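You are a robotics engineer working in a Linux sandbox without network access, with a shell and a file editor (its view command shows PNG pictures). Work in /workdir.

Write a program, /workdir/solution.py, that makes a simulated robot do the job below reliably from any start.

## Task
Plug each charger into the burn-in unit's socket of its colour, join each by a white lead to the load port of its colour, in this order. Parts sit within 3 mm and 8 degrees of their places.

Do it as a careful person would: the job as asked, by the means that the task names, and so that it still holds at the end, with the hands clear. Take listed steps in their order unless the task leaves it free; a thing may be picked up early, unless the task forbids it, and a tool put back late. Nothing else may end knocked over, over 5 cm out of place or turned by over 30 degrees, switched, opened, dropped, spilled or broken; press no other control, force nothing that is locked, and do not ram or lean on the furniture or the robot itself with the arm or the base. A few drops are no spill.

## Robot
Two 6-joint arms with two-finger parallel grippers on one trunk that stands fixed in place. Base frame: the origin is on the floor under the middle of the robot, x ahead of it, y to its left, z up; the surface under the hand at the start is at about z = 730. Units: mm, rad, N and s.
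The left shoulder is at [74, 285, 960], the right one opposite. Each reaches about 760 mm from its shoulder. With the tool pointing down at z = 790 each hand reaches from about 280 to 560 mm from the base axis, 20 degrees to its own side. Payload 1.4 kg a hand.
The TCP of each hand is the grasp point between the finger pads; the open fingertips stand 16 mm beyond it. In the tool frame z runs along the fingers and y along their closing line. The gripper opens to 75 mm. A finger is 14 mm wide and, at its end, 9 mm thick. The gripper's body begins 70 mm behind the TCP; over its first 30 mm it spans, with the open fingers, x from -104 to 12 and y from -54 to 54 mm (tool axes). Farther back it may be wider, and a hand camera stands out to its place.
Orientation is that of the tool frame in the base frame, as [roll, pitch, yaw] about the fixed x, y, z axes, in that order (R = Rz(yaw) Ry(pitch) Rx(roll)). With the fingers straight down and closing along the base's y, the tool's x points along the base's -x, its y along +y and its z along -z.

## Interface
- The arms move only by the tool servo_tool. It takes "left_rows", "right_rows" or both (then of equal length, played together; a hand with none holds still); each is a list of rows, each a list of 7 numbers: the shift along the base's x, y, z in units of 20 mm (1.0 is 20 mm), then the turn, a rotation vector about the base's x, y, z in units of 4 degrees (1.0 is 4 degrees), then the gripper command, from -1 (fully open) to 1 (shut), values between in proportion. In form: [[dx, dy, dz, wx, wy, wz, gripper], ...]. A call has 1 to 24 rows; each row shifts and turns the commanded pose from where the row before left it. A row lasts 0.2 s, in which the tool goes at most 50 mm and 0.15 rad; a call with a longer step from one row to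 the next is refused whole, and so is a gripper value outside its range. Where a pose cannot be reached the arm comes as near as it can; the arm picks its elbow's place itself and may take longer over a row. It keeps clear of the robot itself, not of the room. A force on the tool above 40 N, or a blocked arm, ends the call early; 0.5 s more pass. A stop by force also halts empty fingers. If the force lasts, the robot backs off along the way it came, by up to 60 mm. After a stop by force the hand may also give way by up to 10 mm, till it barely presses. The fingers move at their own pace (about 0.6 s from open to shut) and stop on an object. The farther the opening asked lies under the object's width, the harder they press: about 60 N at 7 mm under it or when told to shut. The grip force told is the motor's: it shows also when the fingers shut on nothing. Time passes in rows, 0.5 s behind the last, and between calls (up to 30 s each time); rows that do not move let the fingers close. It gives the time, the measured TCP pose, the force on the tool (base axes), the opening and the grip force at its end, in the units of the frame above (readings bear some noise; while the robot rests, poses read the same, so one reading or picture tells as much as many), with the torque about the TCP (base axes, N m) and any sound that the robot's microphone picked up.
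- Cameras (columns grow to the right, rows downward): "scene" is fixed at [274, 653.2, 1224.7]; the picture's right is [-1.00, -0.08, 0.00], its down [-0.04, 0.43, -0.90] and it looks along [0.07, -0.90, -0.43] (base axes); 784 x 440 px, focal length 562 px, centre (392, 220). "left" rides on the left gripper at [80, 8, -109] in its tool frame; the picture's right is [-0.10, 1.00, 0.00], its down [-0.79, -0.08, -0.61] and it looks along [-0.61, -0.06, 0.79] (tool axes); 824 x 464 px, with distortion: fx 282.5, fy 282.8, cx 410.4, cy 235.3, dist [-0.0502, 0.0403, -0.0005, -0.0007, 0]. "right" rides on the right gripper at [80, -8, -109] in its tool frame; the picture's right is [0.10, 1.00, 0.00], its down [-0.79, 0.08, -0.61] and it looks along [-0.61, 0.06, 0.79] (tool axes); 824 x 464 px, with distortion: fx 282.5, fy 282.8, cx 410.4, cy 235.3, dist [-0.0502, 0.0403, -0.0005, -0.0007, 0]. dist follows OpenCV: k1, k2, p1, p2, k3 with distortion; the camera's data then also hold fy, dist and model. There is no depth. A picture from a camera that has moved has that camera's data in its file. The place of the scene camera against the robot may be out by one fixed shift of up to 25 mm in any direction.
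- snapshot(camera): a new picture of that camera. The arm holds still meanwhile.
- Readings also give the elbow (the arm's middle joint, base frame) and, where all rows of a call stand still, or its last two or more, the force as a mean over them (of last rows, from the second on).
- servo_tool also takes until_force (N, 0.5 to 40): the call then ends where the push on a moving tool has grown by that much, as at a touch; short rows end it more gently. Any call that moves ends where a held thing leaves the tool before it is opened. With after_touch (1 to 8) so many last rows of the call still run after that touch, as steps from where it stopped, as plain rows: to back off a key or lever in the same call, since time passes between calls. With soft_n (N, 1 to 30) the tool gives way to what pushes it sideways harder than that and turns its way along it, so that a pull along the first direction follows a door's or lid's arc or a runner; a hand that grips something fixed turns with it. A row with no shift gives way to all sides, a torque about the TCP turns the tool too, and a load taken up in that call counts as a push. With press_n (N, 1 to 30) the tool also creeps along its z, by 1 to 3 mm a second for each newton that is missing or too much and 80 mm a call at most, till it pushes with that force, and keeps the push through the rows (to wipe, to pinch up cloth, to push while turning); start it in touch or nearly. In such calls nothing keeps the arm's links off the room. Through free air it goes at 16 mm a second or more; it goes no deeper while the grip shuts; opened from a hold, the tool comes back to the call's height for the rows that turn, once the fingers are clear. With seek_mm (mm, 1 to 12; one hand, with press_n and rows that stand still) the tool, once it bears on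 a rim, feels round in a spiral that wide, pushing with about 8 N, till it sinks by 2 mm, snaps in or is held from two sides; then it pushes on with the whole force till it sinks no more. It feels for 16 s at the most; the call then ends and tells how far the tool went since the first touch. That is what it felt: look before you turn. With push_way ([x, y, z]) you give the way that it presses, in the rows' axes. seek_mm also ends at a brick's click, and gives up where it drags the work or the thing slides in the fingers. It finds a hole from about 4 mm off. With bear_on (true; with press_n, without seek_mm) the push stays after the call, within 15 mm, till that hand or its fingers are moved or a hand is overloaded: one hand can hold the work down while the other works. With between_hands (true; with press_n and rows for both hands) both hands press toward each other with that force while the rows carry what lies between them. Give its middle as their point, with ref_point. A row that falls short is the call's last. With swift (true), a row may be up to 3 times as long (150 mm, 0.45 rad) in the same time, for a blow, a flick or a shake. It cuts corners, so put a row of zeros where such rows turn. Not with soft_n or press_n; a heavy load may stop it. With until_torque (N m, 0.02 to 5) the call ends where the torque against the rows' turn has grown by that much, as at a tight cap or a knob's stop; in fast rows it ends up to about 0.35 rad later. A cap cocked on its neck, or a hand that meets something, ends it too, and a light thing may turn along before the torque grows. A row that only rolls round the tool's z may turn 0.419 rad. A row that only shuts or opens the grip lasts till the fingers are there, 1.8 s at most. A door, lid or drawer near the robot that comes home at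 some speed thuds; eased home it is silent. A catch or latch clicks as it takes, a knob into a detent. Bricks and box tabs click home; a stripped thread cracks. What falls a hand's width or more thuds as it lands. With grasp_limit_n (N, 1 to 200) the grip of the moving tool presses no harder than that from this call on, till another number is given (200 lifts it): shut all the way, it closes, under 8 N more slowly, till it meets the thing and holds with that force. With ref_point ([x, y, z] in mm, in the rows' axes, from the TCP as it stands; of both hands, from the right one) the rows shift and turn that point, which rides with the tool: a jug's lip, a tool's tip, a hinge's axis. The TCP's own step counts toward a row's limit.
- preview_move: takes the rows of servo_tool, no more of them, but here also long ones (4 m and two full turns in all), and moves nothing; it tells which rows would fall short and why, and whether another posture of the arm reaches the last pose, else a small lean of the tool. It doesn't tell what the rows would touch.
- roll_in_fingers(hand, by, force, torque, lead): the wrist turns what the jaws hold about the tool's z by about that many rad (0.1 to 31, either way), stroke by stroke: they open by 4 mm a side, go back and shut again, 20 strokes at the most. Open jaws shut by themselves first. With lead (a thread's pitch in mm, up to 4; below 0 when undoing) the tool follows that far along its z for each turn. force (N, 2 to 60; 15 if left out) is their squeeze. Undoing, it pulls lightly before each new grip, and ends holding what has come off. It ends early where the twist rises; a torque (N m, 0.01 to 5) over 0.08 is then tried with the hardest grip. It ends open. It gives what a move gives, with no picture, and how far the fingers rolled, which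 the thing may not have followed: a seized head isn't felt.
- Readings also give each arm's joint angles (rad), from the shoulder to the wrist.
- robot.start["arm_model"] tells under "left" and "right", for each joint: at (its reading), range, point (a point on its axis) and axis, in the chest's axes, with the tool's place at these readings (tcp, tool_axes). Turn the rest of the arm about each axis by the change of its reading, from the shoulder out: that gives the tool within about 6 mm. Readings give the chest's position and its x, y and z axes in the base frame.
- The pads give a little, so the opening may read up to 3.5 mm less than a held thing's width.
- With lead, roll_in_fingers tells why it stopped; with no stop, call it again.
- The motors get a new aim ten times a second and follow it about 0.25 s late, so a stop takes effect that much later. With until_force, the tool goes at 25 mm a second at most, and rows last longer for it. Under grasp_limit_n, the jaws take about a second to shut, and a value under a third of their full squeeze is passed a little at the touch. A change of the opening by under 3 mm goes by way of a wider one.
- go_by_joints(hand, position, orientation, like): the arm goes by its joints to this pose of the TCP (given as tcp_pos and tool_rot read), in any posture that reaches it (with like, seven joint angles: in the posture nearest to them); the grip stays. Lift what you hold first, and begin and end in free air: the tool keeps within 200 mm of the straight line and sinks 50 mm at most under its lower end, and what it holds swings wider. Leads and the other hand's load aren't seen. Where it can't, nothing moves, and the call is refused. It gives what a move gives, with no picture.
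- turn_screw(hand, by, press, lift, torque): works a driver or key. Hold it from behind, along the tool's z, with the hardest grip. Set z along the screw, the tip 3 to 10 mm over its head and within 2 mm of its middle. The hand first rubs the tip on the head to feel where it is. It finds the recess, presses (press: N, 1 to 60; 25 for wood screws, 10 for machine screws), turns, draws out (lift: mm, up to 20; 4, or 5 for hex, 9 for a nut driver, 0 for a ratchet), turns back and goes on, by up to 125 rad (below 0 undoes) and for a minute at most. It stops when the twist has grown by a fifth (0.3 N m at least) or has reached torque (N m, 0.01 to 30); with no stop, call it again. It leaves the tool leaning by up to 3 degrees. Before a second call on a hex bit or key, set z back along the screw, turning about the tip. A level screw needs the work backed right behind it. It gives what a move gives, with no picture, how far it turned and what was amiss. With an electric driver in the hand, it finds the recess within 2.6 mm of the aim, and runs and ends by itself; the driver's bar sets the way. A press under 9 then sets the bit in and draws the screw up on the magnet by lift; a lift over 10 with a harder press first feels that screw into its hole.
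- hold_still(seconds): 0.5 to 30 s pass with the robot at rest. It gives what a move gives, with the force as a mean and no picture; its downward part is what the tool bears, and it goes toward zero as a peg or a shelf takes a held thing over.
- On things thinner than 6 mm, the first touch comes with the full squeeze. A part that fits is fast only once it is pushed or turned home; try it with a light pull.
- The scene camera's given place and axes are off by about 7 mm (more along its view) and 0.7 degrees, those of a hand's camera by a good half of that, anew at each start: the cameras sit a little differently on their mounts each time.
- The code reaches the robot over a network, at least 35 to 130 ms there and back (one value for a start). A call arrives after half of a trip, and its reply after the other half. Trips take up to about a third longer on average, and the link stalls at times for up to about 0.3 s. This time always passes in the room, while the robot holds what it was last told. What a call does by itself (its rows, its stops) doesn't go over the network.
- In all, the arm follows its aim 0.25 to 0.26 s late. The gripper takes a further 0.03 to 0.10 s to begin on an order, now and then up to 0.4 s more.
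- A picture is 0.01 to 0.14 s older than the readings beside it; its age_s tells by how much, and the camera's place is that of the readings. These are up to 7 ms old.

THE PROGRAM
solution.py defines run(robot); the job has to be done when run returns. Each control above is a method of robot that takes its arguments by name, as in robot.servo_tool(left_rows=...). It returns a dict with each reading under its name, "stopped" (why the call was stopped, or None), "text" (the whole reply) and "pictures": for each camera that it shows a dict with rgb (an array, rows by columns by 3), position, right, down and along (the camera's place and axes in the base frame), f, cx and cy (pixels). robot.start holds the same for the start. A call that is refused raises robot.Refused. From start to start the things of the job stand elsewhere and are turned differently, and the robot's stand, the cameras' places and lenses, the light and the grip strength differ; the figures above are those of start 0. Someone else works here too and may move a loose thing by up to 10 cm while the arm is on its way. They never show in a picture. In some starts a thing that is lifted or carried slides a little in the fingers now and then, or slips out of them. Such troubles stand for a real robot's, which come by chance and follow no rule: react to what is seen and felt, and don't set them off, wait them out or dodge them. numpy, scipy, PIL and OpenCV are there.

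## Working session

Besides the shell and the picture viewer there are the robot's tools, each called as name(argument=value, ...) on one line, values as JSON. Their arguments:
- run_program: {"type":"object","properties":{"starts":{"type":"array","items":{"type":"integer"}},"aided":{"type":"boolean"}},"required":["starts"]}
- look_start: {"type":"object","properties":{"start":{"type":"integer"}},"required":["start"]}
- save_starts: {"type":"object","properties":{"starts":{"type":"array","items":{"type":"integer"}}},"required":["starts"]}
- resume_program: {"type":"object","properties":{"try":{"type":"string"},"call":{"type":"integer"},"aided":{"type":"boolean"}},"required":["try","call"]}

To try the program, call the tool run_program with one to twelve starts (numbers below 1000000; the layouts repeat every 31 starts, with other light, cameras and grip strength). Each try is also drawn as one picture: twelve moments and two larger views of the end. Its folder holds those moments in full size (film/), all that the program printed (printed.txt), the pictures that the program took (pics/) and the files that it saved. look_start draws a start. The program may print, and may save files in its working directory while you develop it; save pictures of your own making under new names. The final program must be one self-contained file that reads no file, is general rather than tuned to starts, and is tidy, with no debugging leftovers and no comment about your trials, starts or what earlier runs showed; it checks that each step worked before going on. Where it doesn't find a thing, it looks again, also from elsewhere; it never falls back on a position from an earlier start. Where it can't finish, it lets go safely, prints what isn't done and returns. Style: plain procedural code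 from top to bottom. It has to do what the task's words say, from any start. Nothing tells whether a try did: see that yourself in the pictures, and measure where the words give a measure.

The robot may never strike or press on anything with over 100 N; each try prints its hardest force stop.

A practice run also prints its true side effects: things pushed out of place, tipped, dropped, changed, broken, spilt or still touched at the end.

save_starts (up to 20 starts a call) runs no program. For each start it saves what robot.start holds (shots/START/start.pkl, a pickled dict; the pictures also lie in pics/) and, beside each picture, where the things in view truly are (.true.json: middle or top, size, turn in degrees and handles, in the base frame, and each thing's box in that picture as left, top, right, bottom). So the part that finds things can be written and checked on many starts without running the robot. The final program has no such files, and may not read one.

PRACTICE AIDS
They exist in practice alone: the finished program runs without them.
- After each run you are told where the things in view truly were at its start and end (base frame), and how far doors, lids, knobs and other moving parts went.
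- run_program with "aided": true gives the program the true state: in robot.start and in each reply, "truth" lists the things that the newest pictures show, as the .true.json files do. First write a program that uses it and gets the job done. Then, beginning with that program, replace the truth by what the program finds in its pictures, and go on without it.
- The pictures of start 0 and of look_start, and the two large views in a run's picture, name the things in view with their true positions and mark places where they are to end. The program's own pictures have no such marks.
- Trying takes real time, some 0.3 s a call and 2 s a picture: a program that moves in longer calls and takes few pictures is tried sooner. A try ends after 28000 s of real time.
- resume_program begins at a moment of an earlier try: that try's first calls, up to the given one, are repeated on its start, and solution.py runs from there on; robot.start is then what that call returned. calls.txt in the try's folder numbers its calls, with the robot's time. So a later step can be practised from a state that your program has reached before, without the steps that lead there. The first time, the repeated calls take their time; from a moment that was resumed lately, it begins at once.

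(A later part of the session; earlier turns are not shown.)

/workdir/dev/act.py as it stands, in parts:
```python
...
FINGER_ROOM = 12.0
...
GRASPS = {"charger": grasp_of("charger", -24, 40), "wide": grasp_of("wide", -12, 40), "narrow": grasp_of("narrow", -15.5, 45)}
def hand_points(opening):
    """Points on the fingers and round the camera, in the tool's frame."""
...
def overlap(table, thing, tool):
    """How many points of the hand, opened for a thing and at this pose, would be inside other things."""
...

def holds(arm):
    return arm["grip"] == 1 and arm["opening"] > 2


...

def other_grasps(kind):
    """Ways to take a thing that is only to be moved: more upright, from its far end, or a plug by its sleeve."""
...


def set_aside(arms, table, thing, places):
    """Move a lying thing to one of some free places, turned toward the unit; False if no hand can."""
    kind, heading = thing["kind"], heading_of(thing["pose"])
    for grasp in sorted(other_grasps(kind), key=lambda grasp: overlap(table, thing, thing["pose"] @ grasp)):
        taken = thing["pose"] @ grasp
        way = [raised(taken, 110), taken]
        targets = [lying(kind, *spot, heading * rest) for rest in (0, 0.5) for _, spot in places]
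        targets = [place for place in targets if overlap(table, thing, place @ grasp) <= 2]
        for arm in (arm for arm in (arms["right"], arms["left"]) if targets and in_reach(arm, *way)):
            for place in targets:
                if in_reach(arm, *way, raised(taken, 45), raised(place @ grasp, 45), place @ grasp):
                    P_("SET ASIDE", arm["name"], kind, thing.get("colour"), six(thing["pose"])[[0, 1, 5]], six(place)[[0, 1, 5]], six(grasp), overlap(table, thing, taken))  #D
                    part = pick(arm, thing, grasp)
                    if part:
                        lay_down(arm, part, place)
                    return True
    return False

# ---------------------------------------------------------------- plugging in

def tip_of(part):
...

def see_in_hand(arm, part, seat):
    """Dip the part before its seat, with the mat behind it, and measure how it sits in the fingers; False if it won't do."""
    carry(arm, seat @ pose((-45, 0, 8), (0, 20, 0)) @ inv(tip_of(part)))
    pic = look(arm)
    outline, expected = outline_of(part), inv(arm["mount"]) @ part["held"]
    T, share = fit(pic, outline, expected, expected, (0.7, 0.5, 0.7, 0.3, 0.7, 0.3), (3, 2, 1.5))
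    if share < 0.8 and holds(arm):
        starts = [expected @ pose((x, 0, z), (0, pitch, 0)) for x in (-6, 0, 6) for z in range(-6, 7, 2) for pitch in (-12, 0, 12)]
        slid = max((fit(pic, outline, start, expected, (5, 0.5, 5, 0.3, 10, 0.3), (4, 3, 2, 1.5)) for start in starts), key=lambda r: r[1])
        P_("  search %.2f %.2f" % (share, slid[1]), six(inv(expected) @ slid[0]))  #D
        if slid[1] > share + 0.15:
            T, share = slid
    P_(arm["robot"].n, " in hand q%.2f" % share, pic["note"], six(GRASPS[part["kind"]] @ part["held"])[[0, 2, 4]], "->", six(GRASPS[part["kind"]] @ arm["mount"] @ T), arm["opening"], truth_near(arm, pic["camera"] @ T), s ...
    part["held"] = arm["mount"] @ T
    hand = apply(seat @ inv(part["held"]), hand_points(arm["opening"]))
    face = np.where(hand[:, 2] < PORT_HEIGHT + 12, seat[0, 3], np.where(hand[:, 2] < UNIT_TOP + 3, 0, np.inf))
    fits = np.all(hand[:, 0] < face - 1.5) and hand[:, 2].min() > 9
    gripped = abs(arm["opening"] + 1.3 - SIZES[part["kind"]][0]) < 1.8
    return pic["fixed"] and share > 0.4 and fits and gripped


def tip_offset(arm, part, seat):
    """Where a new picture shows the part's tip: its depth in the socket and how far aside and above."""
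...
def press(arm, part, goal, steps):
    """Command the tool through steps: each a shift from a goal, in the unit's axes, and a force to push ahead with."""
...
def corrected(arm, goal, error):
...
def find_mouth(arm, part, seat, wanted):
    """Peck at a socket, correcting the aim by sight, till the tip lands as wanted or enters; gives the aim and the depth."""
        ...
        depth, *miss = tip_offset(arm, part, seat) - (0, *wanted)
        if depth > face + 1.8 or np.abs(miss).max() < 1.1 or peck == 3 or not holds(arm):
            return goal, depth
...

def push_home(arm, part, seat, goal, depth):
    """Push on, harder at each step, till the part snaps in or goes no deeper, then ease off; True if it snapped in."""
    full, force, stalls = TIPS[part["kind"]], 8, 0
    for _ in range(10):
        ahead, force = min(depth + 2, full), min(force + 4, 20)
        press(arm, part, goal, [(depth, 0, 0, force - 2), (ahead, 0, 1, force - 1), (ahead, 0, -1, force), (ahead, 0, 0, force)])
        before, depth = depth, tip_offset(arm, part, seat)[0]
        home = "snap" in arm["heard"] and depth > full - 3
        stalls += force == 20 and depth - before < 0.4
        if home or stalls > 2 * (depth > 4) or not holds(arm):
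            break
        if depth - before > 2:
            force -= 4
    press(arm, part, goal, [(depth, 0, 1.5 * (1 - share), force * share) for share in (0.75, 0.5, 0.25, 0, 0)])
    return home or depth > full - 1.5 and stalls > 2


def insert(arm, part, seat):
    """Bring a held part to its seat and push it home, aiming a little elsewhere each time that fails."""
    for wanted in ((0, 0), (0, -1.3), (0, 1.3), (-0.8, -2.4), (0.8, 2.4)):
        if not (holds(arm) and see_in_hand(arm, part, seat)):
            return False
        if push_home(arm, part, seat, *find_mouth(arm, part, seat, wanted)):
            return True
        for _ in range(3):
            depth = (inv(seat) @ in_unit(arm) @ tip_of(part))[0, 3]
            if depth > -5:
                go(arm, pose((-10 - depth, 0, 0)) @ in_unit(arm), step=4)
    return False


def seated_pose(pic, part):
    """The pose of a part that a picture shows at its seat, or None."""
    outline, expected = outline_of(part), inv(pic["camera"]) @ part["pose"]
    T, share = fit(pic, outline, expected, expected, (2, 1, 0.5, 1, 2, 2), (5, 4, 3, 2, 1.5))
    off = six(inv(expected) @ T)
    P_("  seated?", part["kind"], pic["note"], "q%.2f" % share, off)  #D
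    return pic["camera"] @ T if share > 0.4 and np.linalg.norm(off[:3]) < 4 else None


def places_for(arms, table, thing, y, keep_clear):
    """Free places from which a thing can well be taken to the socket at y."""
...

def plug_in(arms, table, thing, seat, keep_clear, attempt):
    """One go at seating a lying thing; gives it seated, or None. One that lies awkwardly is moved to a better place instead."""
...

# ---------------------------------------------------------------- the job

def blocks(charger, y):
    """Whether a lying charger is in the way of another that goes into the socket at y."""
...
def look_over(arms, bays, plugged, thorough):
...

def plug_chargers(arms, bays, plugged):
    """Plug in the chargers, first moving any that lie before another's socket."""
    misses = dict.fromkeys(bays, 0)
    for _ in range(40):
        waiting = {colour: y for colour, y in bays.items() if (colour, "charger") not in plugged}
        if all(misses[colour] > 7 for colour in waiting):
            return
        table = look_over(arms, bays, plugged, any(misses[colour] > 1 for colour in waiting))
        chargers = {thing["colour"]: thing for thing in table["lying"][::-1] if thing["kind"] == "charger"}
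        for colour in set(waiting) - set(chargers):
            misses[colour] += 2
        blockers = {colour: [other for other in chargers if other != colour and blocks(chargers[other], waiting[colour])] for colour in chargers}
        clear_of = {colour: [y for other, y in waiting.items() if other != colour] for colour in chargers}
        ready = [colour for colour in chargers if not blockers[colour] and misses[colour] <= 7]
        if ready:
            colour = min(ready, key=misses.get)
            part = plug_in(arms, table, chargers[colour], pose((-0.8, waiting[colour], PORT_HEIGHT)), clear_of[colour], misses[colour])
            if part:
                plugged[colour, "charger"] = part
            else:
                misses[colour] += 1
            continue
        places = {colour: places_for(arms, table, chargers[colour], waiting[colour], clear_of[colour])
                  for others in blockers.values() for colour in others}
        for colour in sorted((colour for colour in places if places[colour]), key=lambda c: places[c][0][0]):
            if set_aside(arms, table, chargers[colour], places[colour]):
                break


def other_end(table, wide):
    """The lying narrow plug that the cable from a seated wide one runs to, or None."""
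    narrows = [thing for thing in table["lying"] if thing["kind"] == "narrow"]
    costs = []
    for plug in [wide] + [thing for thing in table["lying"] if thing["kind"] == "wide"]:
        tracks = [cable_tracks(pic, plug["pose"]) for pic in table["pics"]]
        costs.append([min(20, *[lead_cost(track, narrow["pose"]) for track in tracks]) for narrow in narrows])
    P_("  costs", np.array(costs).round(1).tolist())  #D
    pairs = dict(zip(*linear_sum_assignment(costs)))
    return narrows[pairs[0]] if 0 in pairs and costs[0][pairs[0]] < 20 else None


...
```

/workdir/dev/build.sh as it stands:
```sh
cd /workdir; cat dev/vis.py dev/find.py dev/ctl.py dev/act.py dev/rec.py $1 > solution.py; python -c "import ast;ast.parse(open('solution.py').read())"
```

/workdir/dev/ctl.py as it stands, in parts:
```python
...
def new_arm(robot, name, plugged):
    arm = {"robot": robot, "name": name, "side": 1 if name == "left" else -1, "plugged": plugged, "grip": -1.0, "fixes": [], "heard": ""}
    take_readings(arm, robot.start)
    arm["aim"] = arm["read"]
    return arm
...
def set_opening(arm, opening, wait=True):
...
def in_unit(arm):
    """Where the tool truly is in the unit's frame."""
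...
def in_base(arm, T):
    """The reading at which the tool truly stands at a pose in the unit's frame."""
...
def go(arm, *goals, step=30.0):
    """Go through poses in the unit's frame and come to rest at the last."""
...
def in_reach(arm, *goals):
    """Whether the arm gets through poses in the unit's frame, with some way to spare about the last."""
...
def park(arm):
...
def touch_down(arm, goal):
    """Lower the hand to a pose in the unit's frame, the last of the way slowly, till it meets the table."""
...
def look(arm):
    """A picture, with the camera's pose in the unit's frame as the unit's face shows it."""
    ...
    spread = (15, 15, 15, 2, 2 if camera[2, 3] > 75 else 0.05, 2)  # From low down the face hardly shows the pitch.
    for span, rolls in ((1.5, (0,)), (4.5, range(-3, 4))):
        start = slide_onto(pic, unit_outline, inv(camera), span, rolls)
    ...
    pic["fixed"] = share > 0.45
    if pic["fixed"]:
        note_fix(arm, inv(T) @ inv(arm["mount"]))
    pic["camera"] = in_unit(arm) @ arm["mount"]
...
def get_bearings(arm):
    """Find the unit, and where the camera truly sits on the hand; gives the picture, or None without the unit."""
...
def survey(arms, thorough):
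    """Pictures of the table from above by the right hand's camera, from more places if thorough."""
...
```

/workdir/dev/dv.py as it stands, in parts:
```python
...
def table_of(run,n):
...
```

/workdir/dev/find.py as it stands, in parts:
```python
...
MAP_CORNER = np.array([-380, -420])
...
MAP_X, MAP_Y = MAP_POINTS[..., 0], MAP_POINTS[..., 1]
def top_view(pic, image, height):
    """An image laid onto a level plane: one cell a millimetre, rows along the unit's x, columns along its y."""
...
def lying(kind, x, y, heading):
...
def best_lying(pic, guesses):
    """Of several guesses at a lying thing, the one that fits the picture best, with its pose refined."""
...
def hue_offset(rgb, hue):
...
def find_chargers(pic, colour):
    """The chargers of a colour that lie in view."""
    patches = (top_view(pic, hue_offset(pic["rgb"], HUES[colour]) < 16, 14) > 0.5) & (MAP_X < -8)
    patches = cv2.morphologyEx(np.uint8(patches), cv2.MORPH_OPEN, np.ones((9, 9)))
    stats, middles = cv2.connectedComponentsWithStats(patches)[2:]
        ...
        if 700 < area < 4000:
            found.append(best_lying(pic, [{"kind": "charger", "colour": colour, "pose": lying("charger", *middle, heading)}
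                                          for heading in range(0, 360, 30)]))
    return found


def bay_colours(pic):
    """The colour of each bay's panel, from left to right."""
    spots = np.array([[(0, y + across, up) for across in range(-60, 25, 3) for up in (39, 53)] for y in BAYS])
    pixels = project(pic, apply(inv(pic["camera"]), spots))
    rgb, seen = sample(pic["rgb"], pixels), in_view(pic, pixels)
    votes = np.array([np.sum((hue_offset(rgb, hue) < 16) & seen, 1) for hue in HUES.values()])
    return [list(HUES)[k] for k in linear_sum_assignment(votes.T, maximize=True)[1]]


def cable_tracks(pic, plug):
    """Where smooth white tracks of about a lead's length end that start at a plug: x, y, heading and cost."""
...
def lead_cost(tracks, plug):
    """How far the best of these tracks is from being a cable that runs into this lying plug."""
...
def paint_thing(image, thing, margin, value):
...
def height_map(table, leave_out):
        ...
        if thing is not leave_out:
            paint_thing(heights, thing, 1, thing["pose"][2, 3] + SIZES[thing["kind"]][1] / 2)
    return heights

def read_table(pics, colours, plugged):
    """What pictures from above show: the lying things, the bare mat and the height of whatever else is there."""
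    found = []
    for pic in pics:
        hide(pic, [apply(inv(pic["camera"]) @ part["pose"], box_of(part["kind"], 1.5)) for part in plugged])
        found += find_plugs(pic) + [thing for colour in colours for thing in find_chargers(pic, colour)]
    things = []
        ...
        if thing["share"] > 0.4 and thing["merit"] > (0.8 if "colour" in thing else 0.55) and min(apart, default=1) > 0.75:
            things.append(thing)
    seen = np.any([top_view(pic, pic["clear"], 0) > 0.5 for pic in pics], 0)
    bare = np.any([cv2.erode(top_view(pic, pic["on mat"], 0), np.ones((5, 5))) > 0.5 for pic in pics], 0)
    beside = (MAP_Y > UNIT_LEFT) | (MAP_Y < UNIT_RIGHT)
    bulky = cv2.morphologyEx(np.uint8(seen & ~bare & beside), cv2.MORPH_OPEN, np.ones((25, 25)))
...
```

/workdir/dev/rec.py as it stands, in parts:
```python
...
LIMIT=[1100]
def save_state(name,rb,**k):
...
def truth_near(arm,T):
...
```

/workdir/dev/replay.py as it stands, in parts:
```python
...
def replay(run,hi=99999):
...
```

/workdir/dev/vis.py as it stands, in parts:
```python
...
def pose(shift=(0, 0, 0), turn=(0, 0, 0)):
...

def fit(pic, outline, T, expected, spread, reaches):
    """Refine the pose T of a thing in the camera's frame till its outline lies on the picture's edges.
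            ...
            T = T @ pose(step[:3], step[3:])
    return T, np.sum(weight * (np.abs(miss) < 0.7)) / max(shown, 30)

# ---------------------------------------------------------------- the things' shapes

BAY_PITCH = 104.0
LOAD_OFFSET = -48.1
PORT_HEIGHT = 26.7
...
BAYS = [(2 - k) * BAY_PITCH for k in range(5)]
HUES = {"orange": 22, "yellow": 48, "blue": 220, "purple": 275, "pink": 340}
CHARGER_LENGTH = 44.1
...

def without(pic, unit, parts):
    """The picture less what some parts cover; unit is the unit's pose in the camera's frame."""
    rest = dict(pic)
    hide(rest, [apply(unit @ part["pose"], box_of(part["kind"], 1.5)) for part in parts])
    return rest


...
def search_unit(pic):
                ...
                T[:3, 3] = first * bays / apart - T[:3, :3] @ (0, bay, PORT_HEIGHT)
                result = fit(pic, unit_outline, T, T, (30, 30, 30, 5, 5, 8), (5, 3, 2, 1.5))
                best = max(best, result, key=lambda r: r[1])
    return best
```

View /workdir/dev/m.png

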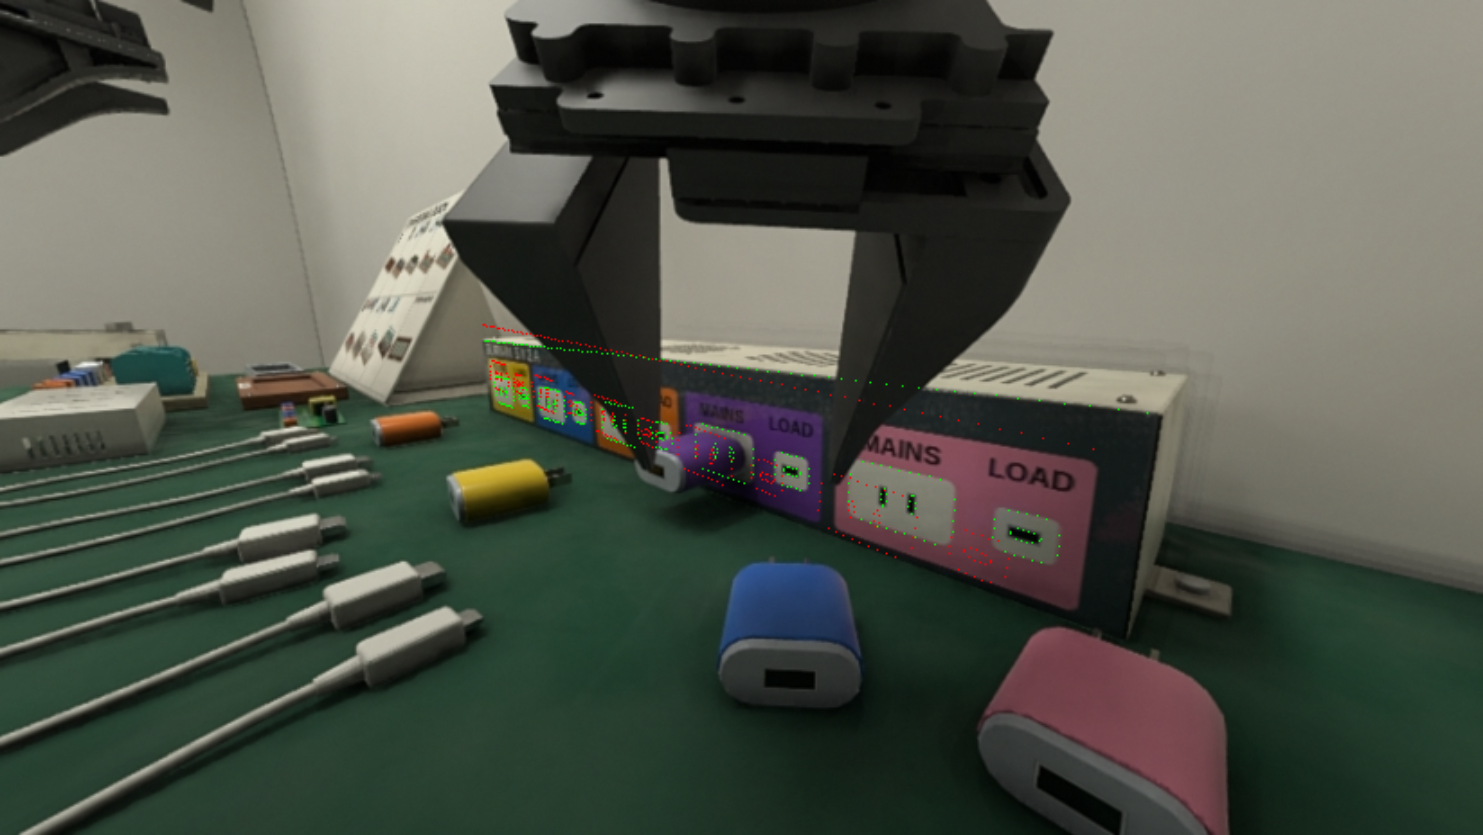

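```bash
cd /workdir && python - <<'E'
s=open('dev/ctl.py').read()
a=s.index('    for span, rolls in ((1.5, (0,))'); b=s.index('    if pic["fixed"]:\n        note_fix')
s=s[:a]+'''    searches = [((0, 0, 0), 1.5, (0,))] + [(shift, 5, range(-4, 5)) for shift in [(0, 0, 0), *10 * np.eye(3), *-10 * np.eye(3)]]
    T, share = None, 0
    for shift, span, rolls in searches:
        if share < 0.7:
            start = slide_onto(pic, unit_outline, inv(pose(shift) @ camera), span, rolls)
            face = without(pic, start, arm["plugged"].values())
            T, share = best_of([fit(face, unit_outline, start, inv(camera), spread, (6, 4, 4, 3, 3, 2, 1.5)), (T, share)])
    pic["fixed"] = share > 0.55
'''+s[b:]
s=s.replace('''    arm = {"robot": robot, "name": name, "side": 1 if name == "left" else -1, "plugged": plugged, "grip": -1.0, "fixes": [], "heard": ""}
''','''    arm = {"robot": robot, "name": name, "side": 1 if name == "left" else -1, "plugged": plugged,
           "grip": -1.0, "fixes": [], "failed grasps": [], "heard": ""}
''')
open('dev/ctl.py','w').write(s)

s=open('dev/vis.py').read()
s=s.replace('''def fit(pic, outline, T, expected, spread, reaches):''','''def fit(pic, outline, T, expected, spread, reaches=(4, 3, 2, 1.5)):''')
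s=s.replace('''    return T, np.sum(weight * (np.abs(miss) < 0.7)) / max(shown, 30)
''','''    return T, np.sum(weight * (np.abs(miss) < 0.7)) / max(shown, 30)


def best_of(fits):
    return max(fits, key=lambda result: result[1])
''')
s=s.replace('''                result = fit(pic, unit_outline, T, T, (30, 30, 30, 5, 5, 8), (5, 3, 2, 1.5))
                best = max(best, result, key=lambda r: r[1])
''','''                best = best_of([best, fit(pic, unit_outline, T, T, (30, 30, 30, 5, 5, 8), (5, 3, 2, 1.5))])
''')
s=s.replace('HUES = {"orange": 22, "yellow": 48, "blue": 220, "purple": 275, "pink": 340}','HUES = {"orange": 26, "yellow": 50, "blue": 218, "purple": 276, "pink": 342}')
s=s.replace('''def without(pic, unit, parts):
    """The picture less what some parts cover; unit is the unit's pose in the camera's frame."""
    rest = dict(pic)
    hide(rest, [apply(unit @ part["pose"], box_of(part["kind"], 1.5)) for part in parts])
    return rest
''','''def without(pic, unit, parts):
    """The picture less what some parts cover; unit is the unit's pose in the camera's frame."""
    rest = dict(pic)
    hide(rest, [apply(unit @ part["pose"], box_of(part["kind"], 1.5)) for part in parts])
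    return rest
''')
open('dev/vis.py','w').write(s)

s=open('dev/find.py').read()
s=s.replace('''    patches = (top_view(pic, hue_offset(pic["rgb"], HUES[colour]) < 16, 14) > 0.5) & (MAP_X < -8)
''','''    patches = (top_view(pic, hue_offset(pic["rgb"], HUES[colour]) < 18, 14) > 0.5) & (MAP_X < -8) & (MAP_Y < UNIT_LEFT + 90)
''')
s=s.replace('''            found.append(best_lying(pic, [{"kind": "charger", "colour": colour, "pose": lying("charger", *middle, heading)}
                                          for heading in range(0, 360, 30)]))
    return found
''','''            found.append(best_lying(pic, [{"kind": "charger", "colour": colour, "pose": lying("charger", *middle, heading)}
                                          for heading in range(0, 360, 30)]))
            top = np.array([[(x, y, 10) for x in range(-34, -8, 4) for y in range(-9, 10, 3)]])
            pixels = project(pic, apply(inv(pic["camera"]) @ found[-1]["pose"], top))
            found[-1]["rgb"] = sample(pic["rgb"], pixels)[:, np.argsort(~in_view(pic, pixels)[0], kind="stable")[:25]]
    return found


def one_of_each(chargers, colours):
    """The chargers that best go with these colours, each given its colour."""
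    offsets = np.reshape([np.median(hue_offset(thing["rgb"], HUES[colour])) for thing in chargers for colour in colours], (len(chargers), len(colours)))
    merits = np.reshape([thing["merit"] for thing in chargers], (-1, 1))
    pairs = zip(*linear_sum_assignment(np.minimum(offsets, 30) ** 2 - 500 * merits))
    return [dict(chargers[i], colour=colours[j]) for i, j in pairs if offsets[i, j] < 22]
''')
s=s.replace('''    for pic in pics:
        hide(pic, [apply(inv(pic["camera"]) @ part["pose"], box_of(part["kind"], 1.5)) for part in plugged])
        found +=''','''    pics = [without(pic, inv(pic["camera"]), plugged) for pic in pics]
    for pic in pics:
        found +=''')
s=s.replace('''            things.append(thing)
    seen =''','''            things.append(thing)
    chargers = one_of_each([thing for thing in things if thing["kind"] == "charger"], colours)
    things = chargers + [thing for thing in things if thing["kind"] != "charger"]
    seen =''')
s=s.replace('''            paint_thing(heights, thing, 1, thing["pose"][2, 3] + SIZES[thing["kind"]][1] / 2)
''','''            top = thing["pose"][2, 3] + SIZES[thing["kind"]][1] / 2
            paint_thing(heights, thing, 1, top)
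            if thing["kind"] != "charger":
                paint(heights, (apply(thing["pose"], PLUG_TAIL)[:, :2] - MAP_CORNER)[:, ::-1], top - 2)
''')
open('dev/find.py','w').write(s)

s=open('dev/act.py').read()
def between(s,start,end,new):
    a=s.index(start); b=s.index(end,a) if end else len(s); return s[:a]+new+s[b:]
s=between(s,'def holds(arm):','def other_grasps(kind):','''def hindrance(arm, table, thing, grasp):
    """How much speaks against a grasp: other things in its way, and that it has failed there before."""
    tool = thing["pose"] @ grasp
    return overlap(table, thing, tool) + 5 * sum(np.abs(six(inv(tool) @ other)).max() < 8 for other in arm["failed grasps"])


def holds(arm):
    return arm["grip"] == 1 and arm["opening"] > 2


def holds_squarely(arm, kind):
    return holds(arm) and abs(arm["opening"] + 1.3 - SIZES[kind][0]) < 1.8


def see_lying(arm, thing, place, afresh):
    """The pose of a lying thing in a new picture, if it is found near a place; afresh allows it to be farther off."""
    pic, outline = look(arm), outline_of(thing, "off mat")
    expected = inv(pic["camera"]) @ place
    start = slide_onto(pic, outline, expected, 5 if afresh else 1.5)
    if afresh:
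        start = fit(pic, outline, start, expected, (15, 15, 0.7 if pic["fixed"] else 8, 0.5, 0.5, 10))[0]
        if np.linalg.norm((inv(expected) @ start)[:3, 3]) > 7:
            expected = start
    T, share = fit(pic, outline, start, expected, (0.7, 3, 3, 0.5, 0.5, 4))
    if share < 0.5:  # A twisted cable may tip its plug.
        T, share = best_of(fit(pic, outline, start @ pose(turn=(roll, 0, 0)), expected, (2, 3, 3, 20, 10, 8)) for roll in (-20, 0, 20))
    seen = pic["camera"] @ T
    P_(arm["robot"].n, " pick", pic["note"], "q%.2f" % share, six(seen)[[0, 1, 2, 5]], "off", six(inv(seen) @ in_unit(arm) @ inv(arm["grasp"])), "F", arm["force"], truth_near(arm, place))  #D
    return pose(seen[:3, 3], (0, 0, heading_of(seen))) if share > 0.45 else None


def straddle(arm, thing, grasp):
    """Bring the open fingers down on either side of a lying thing; gives its pose in the hand, or None."""
    width, height = SIZES[thing["kind"]]
    arm["grasp"] = grasp  #D
    set_opening(arm, width + FINGER_ROOM, wait=False)
    go(arm, raised(thing["pose"] @ grasp, 110), raised(thing["pose"] @ grasp, 65))
    place = see_lying(arm, thing, thing["pose"], True)
    for attempt in range(5):
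        if place is None or not go(arm, raised(place @ grasp, height + 5), step=12):
            return None
        place = see_lying(arm, thing, place, False)
        if place is None or np.linalg.norm((inv(place) @ in_unit(arm) @ inv(grasp))[:2, 3]) > 3.5 + attempt:
            continue
        touch_down(arm, place @ grasp)
        seen = see_lying(arm, thing, place, False)
        x, y, z, _, pitch, _ = six(grasp @ inv(in_unit(arm)) @ (place if seen is None else seen))
        if -2.5 < x < 4 and abs(y) < 5 and z > -5:
            P_("  straddled", np.array([x, y, z, pitch]))  #D
            return inv(grasp) @ pose((x, 0, min(z, 0)), (0, pitch, 0))
        if z < -5 and abs(y) < 3:  # A finger stands on something beside it.
            set_opening(arm, width + FINGER_ROOM / 2, wait=False)
    return None


def pick(arm, thing, grasp):
    """Take a lying thing and lift it; gives it with its pose in the hand, or None with the hand empty."""
    park(arm["other"])
    held = straddle(arm, thing, grasp)
    if held is not None:
        set_opening(arm, 0)
        go(arm, raised(in_unit(arm), 30), step=10)
        P_("  gripped", arm["opening"])  #D
    if holds(arm):
        return dict(thing, held=held)
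    arm["failed grasps"].append(thing["pose"] @ grasp)
    return None


def carry(arm, goal):
    """Bring the tool to a pose over the things on the table."""
    here = in_unit(arm)
    go(arm, raised(here, max(0, 64 - here[2, 3])), raised(goal, max(0, 64 - goal[2, 3])), goal, step=20)


def let_go(arm):
    set_opening(arm, arm["opening"] + FINGER_ROOM + 1)
    here = in_unit(arm)
    back = -20 * unit_length(here[:3, 1] @ pose(turn=(0, 0, 90))[:3, :3])
    go(arm, pose(back * (1, 1, 0) + (0, 0, 35)) @ here, step=10)


def lay_down(arm, goal):
    """Set down what the hand holds, with the tool at about this pose, and let go."""
    carry(arm, raised(goal, 40))
    look(arm)
    if holds(arm):
        go(arm, raised(goal, 15), step=12)
        touch_down(arm, goal)
        let_go(arm)


''')
s=between(s,'def set_aside(','# ---------------------------------------------------------------- plugging in','''def set_aside(arms, table, thing, places):
    """Move a lying thing to one of some free places, turned toward the unit; False if no hand can."""
    kind, heading = thing["kind"], heading_of(thing["pose"])
    ways = [(arms[name], grasp) for grasp in other_grasps(kind) for name in ("right", "left")]
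    for arm, grasp in sorted(ways, key=lambda way: hindrance(way[0], table, thing, way[1])):
        taken = thing["pose"] @ grasp
        goals = [lying(kind, *spot, heading * rest) @ grasp for rest in (0, 0.5) for _, spot in places]
        goals = [goal for goal in goals if overlap(table, thing, goal) <= 2]
        for goal in goals if goals and in_reach(arm, raised(taken, 110), taken) else []:
            if in_reach(arm, raised(taken, 110), taken, raised(taken, 45), raised(goal, 45), goal):
                P_("SET ASIDE", arm["name"], kind, thing.get("colour"), six(thing["pose"])[[0, 1, 5]], six(goal @ inv(grasp))[[0, 1, 5]], six(grasp)[[0, 3, 4]], hindrance(arm, table, thing, grasp))  #D
                if pick(arm, thing, grasp):
                    lay_down(arm, goal)
                return True
    return False

''')
s=between(s,'def see_in_hand(','def tip_offset(','''def see_in_hand(arm, part, seat):
    """Dip the part before its seat, with the mat behind it, and measure how it sits in the fingers; False if it won't do."""
    carry(arm, pose((-90, seat[1, 3], PORT_HEIGHT + 8), (0, 20, 0)) @ inv(tip_of(part)))
    pic = look(arm)
    outline, expected = outline_of(part, "off mat"), inv(arm["mount"]) @ part["held"]
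    T, share = fit(pic, outline, expected, expected, (0.7, 0.5, 0.7, 0.3, 0.7, 0.3), (3, 2, 1.5))
    if share < 0.8 and holds(arm):
        starts = [expected @ pose((x, 0, z), (0, pitch, 0)) for x in (-6, 0, 6) for z in range(-6, 3, 2) for pitch in (-8, 0, 8)]
        slid = best_of(fit(pic, outline, start, expected, (3, 0.5, 4, 0.3, 6, 0.3)) for start in starts)
        P_("  search %.2f %.2f" % (share, slid[1]), six(inv(expected) @ slid[0]))  #D
        if slid[1] > share + 0.15:
            T, share = slid
    P_(arm["robot"].n, " in hand q%.2f" % share, pic["note"], six(GRASPS[part["kind"]] @ part["held"])[[0, 2, 4]], "->", six(GRASPS[part["kind"]] @ arm["mount"] @ T), arm["opening"], truth_near(arm, pic["camera"] @ T), six(pic["camera"] @ T)[[2, 4]])  #D
    part["held"] = arm["mount"] @ T
    hand = apply(seat @ inv(part["held"]), hand_points(arm["opening"]))
    face = np.where(hand[:, 2] < PORT_HEIGHT + 12, seat[0, 3], np.where(hand[:, 2] < UNIT_TOP + 3, 0, np.inf))
    fits = np.all(hand[:, 0] < face - 1.5) and hand[:, 2].min() > 9
    return pic["fixed"] and share > 0.4 and fits and holds_squarely(arm, part["kind"])


''')
s=s.replace('''        if depth > face + 1.8 or np.abs(miss).max() < 1.1 or peck == 3 or not holds(arm):''','''        if not -6 < depth < face + 1.8 or np.abs(miss).max() < 1.1 or peck == 3 or not holds(arm):''')
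s=between(s,'def push_home(','def places_for(','''def push_home(arm, part, seat, goal, depth):
    """Push on, harder at each step, till the part snaps in or goes no deeper, then ease off; gives the depth."""
    force, stalls = 8, 0
    for _ in range(10):
        ahead, force = min(depth + 2, TIPS[part["kind"]]), min(force + 4, 20)
        press(arm, part, goal, [(depth, 0, 0, force - 2), (ahead, 0, 1, force - 1), (ahead, 0, -1, force), (ahead, 0, 0, force)])
        before, depth = depth, tip_offset(arm, part, seat)[0]
        stalls += force == 20 and depth - before < 0.4
        if "snap" in arm["heard"] or stalls > 2 * (depth > 4) or not holds(arm):
            break
        if depth - before > 2:
            force -= 4
    press(arm, part, goal, [(depth, 0, 1.5 * (1 - share), force * share) for share in (0.75, 0.5, 0.25, 0, 0)])
    return depth


def insert(arm, part, seat):
    """Bring a held part into its socket, aiming a little elsewhere each time that fails; True if it is in far enough to stay."""
    for wanted in ((0, 0), (0, -1.3), (0, 1.3), (-0.8, -2.4), (0.8, 2.4)):
        if not (holds(arm) and see_in_hand(arm, part, seat)):
            return False
        goal, depth = find_mouth(arm, part, seat, wanted)
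        blocked = depth <= -6 or not holds(arm)
        if not blocked:
            depth = push_home(arm, part, seat, goal, depth)
        if "snap" in arm["heard"] or depth > 4 + TIPS[part["kind"]] / 4:
            return True
        go(arm, pose((-max(12 + depth, 8), 0, 0)) @ in_unit(arm), step=4)
        if blocked:
            break
    return False


def seated_pose(pics, part):
    """The pose at which pictures show a part in its socket, home or not, or None."""
    outline, fits = outline_of(part), []
    for pic in pics:
        for out in (0, -TIPS[part["kind"]] / 3):
            expected = inv(pic["camera"]) @ part["pose"] @ pose((out, 0, 0))
            T, share = fit(pic, outline, expected, expected, (2, 1, 0.5, 1, 2, 2), (5, 4, 3, 2, 1.5))
            fits.append((pic["camera"] @ T, (share + out / 50) * (np.linalg.norm((inv(expected) @ T)[:3, 3]) < 4)))
    seen, share = best_of(fits)
    P_("  seated?", part["kind"], pics[0]["note"], "q%.2f" % share, six(inv(part["pose"]) @ seen))  #D
    return seen if share > 0.45 else None


def is_home(seen, part):
    return seen is not None and seen[0, 3] > part["pose"][0, 3] - 2.5


def check_socket(arm, part):
    """Let go of a part in its socket and look at it, from farther back if need be; gives its pose, or None."""
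    let_go(arm)
    for _ in range(3):
        seen = seated_pose([look(arm)], part)
        if seen is not None:
            return seen
        go(arm, pose((-15, 0, 20)) @ in_unit(arm))
    return None


def push_again(arm, part, seen):
    """Take a fresh hold of a part that stands in its socket and push it home; False if nothing was there to hold."""
    kind, seat = part["kind"], part["pose"]
    out = min(seen[0, 3] - seat[0, 3], 0)
    place = seat @ pose((out, 0, 0))
    goal = place @ pose((-1, 0, 0)) @ GRASPS[kind]
    P_("  PUSH AGAIN", out)  #D
    park(arm["other"])
    set_opening(arm, SIZES[kind][0] + FINGER_ROOM, wait=False)
    carry(arm, pose((-15, 0, 45)) @ goal)
    for height in (20, 0, 0):
        look(arm)
        go(arm, raised(goal, height), step=8)
    look(arm)
    set_opening(arm, 0)
    if not holds_squarely(arm, kind):
        return False
    held, arm["heard"] = dict(part, held=inv(in_unit(arm)) @ place), ""
    push_home(arm, held, seat, corrected(arm, arm["aim"], (TIPS[kind] + out, 0, 0)), TIPS[kind] + out)
    return True


''')
s=between(s,'def plug_in(','# ---------------------------------------------------------------- the job','''def arms_for(arms, seat):
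    """The arms that can push well at a seat, the nearer first."""
    across = in_base(arms["right"], seat)[1, 3]
    return [arm for arm in sorted(arms.values(), key=lambda arm: -across * arm["side"]) if across * arm["side"] > -50]


def fetch(arms, table, thing, seat, keep_clear, attempt):
    """Bring a lying thing into a socket; gives the arm that holds it there, or None. One that lies awkwardly is only moved."""
    kind, grasp = thing["kind"], GRASPS[thing["kind"]]
    places, taken = places_for(arms, table, thing, seat[1, 3], keep_clear), thing["pose"] @ grasp
    arm = next((arm for arm in arms_for(arms, seat) if in_reach(arm, raised(taken, 110), taken)), None)
    P_("PLUG IN", kind, thing.get("colour"), six(thing["pose"])[[0, 1, 5]], "to", int(seat[1, 3]), arm and arm["name"], "overlap", arm and hindrance(arm, table, thing, grasp), "attempt", attempt)  #D
    if arm is None or hindrance(arm, table, thing, grasp) > 2 + attempt:
        if set_aside(arms, table, thing, places) or arm is None:
            return None
    part = pick(arm, thing, grasp)
    if part and insert(arm, part, seat):
        return arm
    if holds(arm):
        lay_down(arm, lying(kind, *places[0][1], 0) @ grasp if places else taken)
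    return None


def plug_in(arms, table, part, thing, keep_clear, attempt):
    """One go at seating a part, which stands loose in its socket or lies as this thing; notes it as plugged once it is home."""
    arm, snapped = arms_for(arms, part["pose"])[0], False
    seen = seated_pose(table["pics"], part)
    if seen is None:
        arm = thing and fetch(arms, table, thing, part["pose"], keep_clear, attempt)
        if arm is None:
            return
        snapped = "snap" in arm["heard"]
        seen = check_socket(arm, part)
    if seen is not None and not (snapped and is_home(seen, part)):
        pushed = push_again(arm, part, seen)
        seen = check_socket(arm, part)
        if seen is None and pushed:
            seen = part["pose"]
    if is_home(seen, part):
        arm["plugged"][part["colour"], part["kind"]] = dict(part, pose=seen)

''')
s=between(s,'def plug_chargers(',None,'''def plug_chargers(arms, bays, plugged):
    """Plug in the chargers, first moving any that lie before another's socket."""
    attempts = dict.fromkeys(bays, 0)
    for _ in range(40):
        waiting = {colour: y for colour, y in bays.items() if (colour, "charger") not in plugged}
        if all(attempts[colour] > 7 for colour in waiting):
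            return
        table = look_over(arms, bays, plugged, any(attempts[colour] > 1 for colour in waiting))
        chargers = {thing["colour"]: thing for thing in table["lying"] if thing["kind"] == "charger"}
        blockers = {colour: [other for other in chargers if colour in chargers and other != colour and blocks(chargers[other], y)]
                    for colour, y in waiting.items()}
        clear_of = {colour: [y for other, y in waiting.items() if other != colour] for colour in waiting}
        ready = [colour for colour in waiting if not blockers[colour] and attempts[colour] <= 7]
        if ready:
            colour = min(ready, key=lambda colour: attempts[colour] - 2.5 * (colour not in chargers))  # A missing one is sought first.
            part = {"kind": "charger", "colour": colour, "pose": pose((-0.8, waiting[colour], PORT_HEIGHT))}
            plug_in(arms, table, part, chargers.get(colour), clear_of[colour], attempts[colour])
            attempts[colour] += 1
            continue
        places = {colour: places_for(arms, table, chargers[colour], waiting[colour], clear_of[colour])
                  for others in blockers.values() for colour in others}
        for colour in sorted((colour for colour in places if places[colour]), key=lambda colour: places[colour][0][0]):
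            if set_aside(arms, table, chargers[colour], places[colour]):
                break


def lying_plugs(table, kind):
    """The lying plugs of a kind, from right to left."""
    return sorted((thing for thing in table["lying"] if thing["kind"] == kind), key=lambda thing: thing["pose"][1, 3])


def other_end(table, seated, kind):
    """The lying plug of a kind that the cable from a seated one runs to, or None."""
    ends, costs = lying_plugs(table, kind), []
    for plug in [seated] + lying_plugs(table, seated["kind"]):
        tracks = [cable_tracks(pic, plug["pose"]) for pic in table["pics"]]
        costs.append([min(20, *[lead_cost(track, end["pose"]) for track in tracks]) for end in ends])
    P_("  costs", np.array(costs).round(1).tolist())  #D
    pairs = dict(zip(*linear_sum_assignment(costs)))
    traced = [costs[start][end] < 20 for start, end in pairs.items()]
    return ends[pairs[0]] if 0 in pairs and (traced[0] or len(ends) == len(costs) and all(traced[1:])) else None


def join_bay(arms, bays, plugged, colour):
    """Run a lead from a plugged-in charger to its load port."""
    seats = {"wide": plugged[colour, "charger"]["pose"] @ pose((-CHARGER_LENGTH, 0, 0)),
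             "narrow": pose((-0.8, bays[colour] + LOAD_OFFSET, PORT_HEIGHT))}
    attempts = dict.fromkeys(seats, 0)
    while True:
        kinds = [kind for kind in seats if (colour, kind) not in plugged]
        tried = sum(attempts[kind] for kind in kinds)
        if not kinds or tried > 9:
            return
        table = look_over(arms, bays, plugged, tried > 1)
        if len(kinds) == 2:  # The end that leads the way to the bay goes first, so that the cable doesn't cross itself.
            from_left = all(plug["pose"][1, 3] > bays[colour] - 12 for plug in lying_plugs(table, "narrow"))
            kind = kinds[(from_left + tried // 4) % 2]
            plug = next(iter(lying_plugs(table, kind)), None)
        else:
            kind = kinds[0]
            plug = other_end(table, plugged[colour, "wide" if kind == "narrow" else "narrow"], kind)
        plug_in(arms, table, {"kind": kind, "colour": colour, "pose": seats[kind]}, plug, [], attempts[kind])
        attempts[kind] += 1


def do_job(arms, plugged):
    for arm in arms.values():
        park(arm["other"])
        pic = get_bearings(arm)
        if pic is None:
            print("The burn-in unit was not found.")
            return
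    bays = dict(zip(bay_colours(pic), BAYS))
    P_(bays)  #D
    for _ in range(3):
        plug_chargers(arms, bays, plugged)
        save_state("s1", arms["left"]["robot"], arms=arms, bays=bays, plugged=plugged)  #D
        for colour in reversed(bays):
            if (colour, "charger") in plugged:
                join_bay(arms, bays, plugged, colour)
        pics = survey(arms, True)
        for (colour, kind), part in reversed(list(plugged.items())):
            covered = kind == "charger" and (colour, "wide") in plugged
            if not covered and not is_home(seated_pose(pics, part), part):
                del plugged[colour, kind]
        if len(plugged) == 3 * len(bays):
            return
        P_("MISSING", [(c, k) for c in bays for k in SIZES if (c, k) not in plugged])  #D


def run(robot):
    plugged = {}
    arms = {name: new_arm(robot, name, plugged) for name in ("left", "right")}
    arms["left"]["other"], arms["right"]["other"] = arms["right"], arms["left"]
    try:
        do_job(arms, plugged)
    except Exception as error:
        P_(traceback.format_exc())  #D
        LIMIT[0] += 40  #D
        print("The work was broken off:", error)
    for arm in sorted(arms.values(), key=holds, reverse=True):
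        if holds(arm):
            x, _, z = in_unit(arm)[:3, 3]
            lay_down(arm, pose((min(0, -110 - x), 0, 15 - z)) @ in_unit(arm))
        park(arm)
    for colour in HUES:
        if (colour, "charger") not in plugged:
            print(f"Not done: the {colour} charger is not plugged in.")
        if (colour, "wide") not in plugged or (colour, "narrow") not in plugged:
            print(f"Not done: the {colour} charger is not joined to its load port.")
    if len(plugged) == 3 * len(HUES):
        print("All five chargers are plugged in and joined to their load ports.")
''')
open('dev/act.py','w').write(s)
E
bash dev/build.sh
cat > dev/t29.py <<'E'
exec(open('/workdir/dev/replay.py').read().split("if __name__")[0])
import time
res=[]
def P_(*a): res.append(a)
def show(t): return ' '.join('%s(%d,%d,%d)%d'%(t.get('colour',t['kind'])[:2],*t['pose'][:2,3],heading_of(t['pose']),100*t['share']) for t in sorted(t['lying'],key=lambda t:(t['kind']!='charger',-t['pose'][1,3])) if t['kind']=='charger')
cols=['yellow','blue','orange','purple','pink']
for run,ns in (('015_start4',(1,2)),('015_start1',(1,5,9,14)),('015_start6',(3,10,18)),('015_start3',(1,6,14,21)),('015_start0',(1,12,30))):
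    for n in ns:
        T=table_of(run,n); pl=T['plugged']; keys={(p['kind'],int(round((p['pose'][1,3]+(48 if p['kind']=='narrow' else 0))/104))) for p in pl}
        loose=[c for k,c in enumerate(cols) if ('charger',2-k) not in keys]
        res.clear(); t0=time.time(); tb=read_table(T['pics'],loose,pl); print(run,n,loose,res[-1][1],'%.0fs'%(time.time()-t0))
        out=[]
        for k,c in enumerate(cols):
            for kind,x,dy in (('charger',-0.8,0),('wide',-44.9,0),('narrow',-0.8,-48.1)):
                if (kind,2-k) in keys or kind=='wide' and ('charger',2-k) not in keys: continue
                res.clear(); seated_pose(tb['pics'],{'kind':kind,'colour':c,'pose':pose((x,BAYS[k]+dy,PORT_HEIGHT))}); out.append('%s%s:%s'%(c[:2],kind[0],res[-1][3][2:])+(str(res[-1][4][:3]) if float(res[-1][3][1:])>.35 else ''))
        print('   ',' '.join(out))
E
python dev/t29.py
```

```text
015_start4 1 ['yellow', 'blue', 'orange', 'purple', 'pink'] or(-37,168,-7)95 pu(-65,79,0)88 ye(-60,-16,-15)98 pi(-40,-129,-21)96 bl(-52,-198,13)99 13s
    yec:.04 yen:.11 blc:.07 bln:.09 orc:.04 orn:.08 puc:.11 pun:.08 pic:.06 pin:.24
015_start4 2 ['blue', 'orange', 'purple', 'pink'] or(-19,138,-35)94 pu(-65,79,0)97 pi(-40,-129,-21)98 bl(-52,-199,12)97 30s
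    yew:.02 yen:.25 blc:.15 bln:.12 orc:.08 orn:.12 puc:.13 pun:.24 pic:.06 pin:.42[-1.  -0.2  0. ]
015_start1 1 ['yellow', 'blue', 'orange', 'purple', 'pink'] or(-42,187,-18)92 pu(-51,75,12)98 ye(-72,7,2)96 pi(-48,-135,-23)96 bl(-47,-234,1)99 16s
    yec:.08 yen:.13 blc:.05 bln:.06 orc:.04 orn:.06 puc:.01 pun:.16 pic:.05 pin:.21
015_start1 5 ['yellow', 'orange'] or(-42,187,-17)95 ye(-72,8,4)96 9s
    yec:.07 yen:.17 blw:.00 bln:.11 orc:.03 orn:.03 puw:.00 pun:.15 piw:.00 pin:.22
015_start1 9 []  7s
    yew:.00 yen:.13 blw:.00 bln:.00 orw:.00 orn:.06 puw:.00 pun:.16 piw:.00 pin:.43[ 0.9 -0.2  0.1]
015_start1 14 []  6s
    yew:.00 yen:.18 blw:.00 bln:.08 orw:.00 orn:.05 puw:.00 pun:.11
015_start6 3 ['yellow', 'blue', 'orange', 'purple', 'pink'] ye(-140,169,0)98 pu(-57,70,19)92 pi(-38,-131,0)97 bl(-56,-230,-19)97 13s
    yec:.06 yen:.17 blc:.05 bln:.12 orc:.98[-2.2  0.2 -0.1] orn:.12 puc:.03 pun:.17 pic:.19 pin:.23
015_start6 10 ['orange', 'pink'] pi(-46,-157,-1)97 21s
    yew:.02 yen:.22 blw:.04 bln:.13 orc:.98[-2.   0.  -0.2] orn:.15 puw:.01 pun:.15 pic:.20 pin:.32
015_start6 18 ['orange']  7s
    yew:.00 yen:.14 blw:.04 bln:.10 orc:.97[-2.1  0.1 -0.1] orn:.08 pun:.10
015_start3 1 ['yellow', 'blue', 'orange', 'purple', 'pink'] or(-68,178,-1)94 pu(-60,47,-29)89 ye(-70,-27,-8)96 pi(-33,-139,0)97 bl(-58,-199,40)95 14s
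    yec:.03 yen:.25 blc:.04 bln:.08 orc:.05 orn:.03 puc:.00 pun:.14 pic:.22 pin:.30
015_start3 6 ['yellow', 'blue', 'orange', 'pink'] or(-68,178,-1)97 bl(-48,102,0)96 ye(-71,-26,-8)99 pi(-35,-288,0)98 21s
    yec:.09 yen:.20 blc:.13 bln:.10 orc:.11 orn:.19 puw:.00 pun:.14 pic:.21 pin:.33
015_start3 14 []  6s
    yew:.00 yen:.05 blw:.00 bln:.06 orw:.00 orn:.05 puw:.00 pun:.10 pin:.35
015_start3 21 []  6s
    yew:.00 yen:.16
015_start0 1 ['yellow', 'blue', 'orange', 'purple', 'pink'] or(-64,149,-31)93 pu(-49,87,3)93 ye(-44,-10,23)97 pi(-40,-128,-3)97 bl(-53,-219,2)96 12s
    yec:.16 yen:.14 blc:.03 bln:.09 orc:.06 orn:.09 puc:.04 pun:.06 pic:.17 pin:.28
015_start0 12 []  13s
    yew:.01 yen:.12 blw:.00 bln:.12 orw:.00 orn:.08 puw:.00 pun:.08 pin:.28
015_start0 30 []  17s
    yew:.01 yen:.13 pin:.33
```

```bash
cd /workdir && ls && ls dev && cat dev/build.sh && wc -l dev/vis.py dev/find.py dev/ctl.py dev/act.py dev/rec.py solution.py
```

```text
dev
pics
runs
shots
solution.py
start0
a.png
a1.png
a1narrow.png
a1wide.png
a6.png
a6narrow.png
a6wide.png
act.py
b.png
build.sh
cmdlog.py
ctl.py
dv.py
ev.py
exp.py
find.py
fitparts.py
fitplugs.py
fitunit.py
fitunit2.py
kin.py
lib0.py
m.png
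montage.py
o1.txt
o2.txt
old
pv.py
rec.py
replay.py
t1.py
t10.py
t11.py
t12.py
t13.py
t14.py
t15.py
t16.py
t17.py
t18.py
t19.py
t2.py
t20.py
t21.py
t22.py
t23.py
t24.py
t25.py
t26.py
t27.py
t28.py
t29.py
t3.py
t4.py
t5.py
t6.py
t7.py
t8.py
t9.py
unitviews.pkl
v0.py
views_005_start1.pkl
views_005_start6.pkl
vis.py
cd /workdir; cat dev/vis.py dev/find.py dev/ctl.py dev/act.py dev/rec.py $1 > solution.py; python -c "import ast;ast.parse(open('solution.py').read())"
   352 dev/vis.py
   203 dev/find.py
   213 dev/ctl.py
   464 dev/act.py
    45 dev/rec.py
  1277 solution.py
  2554 total
```

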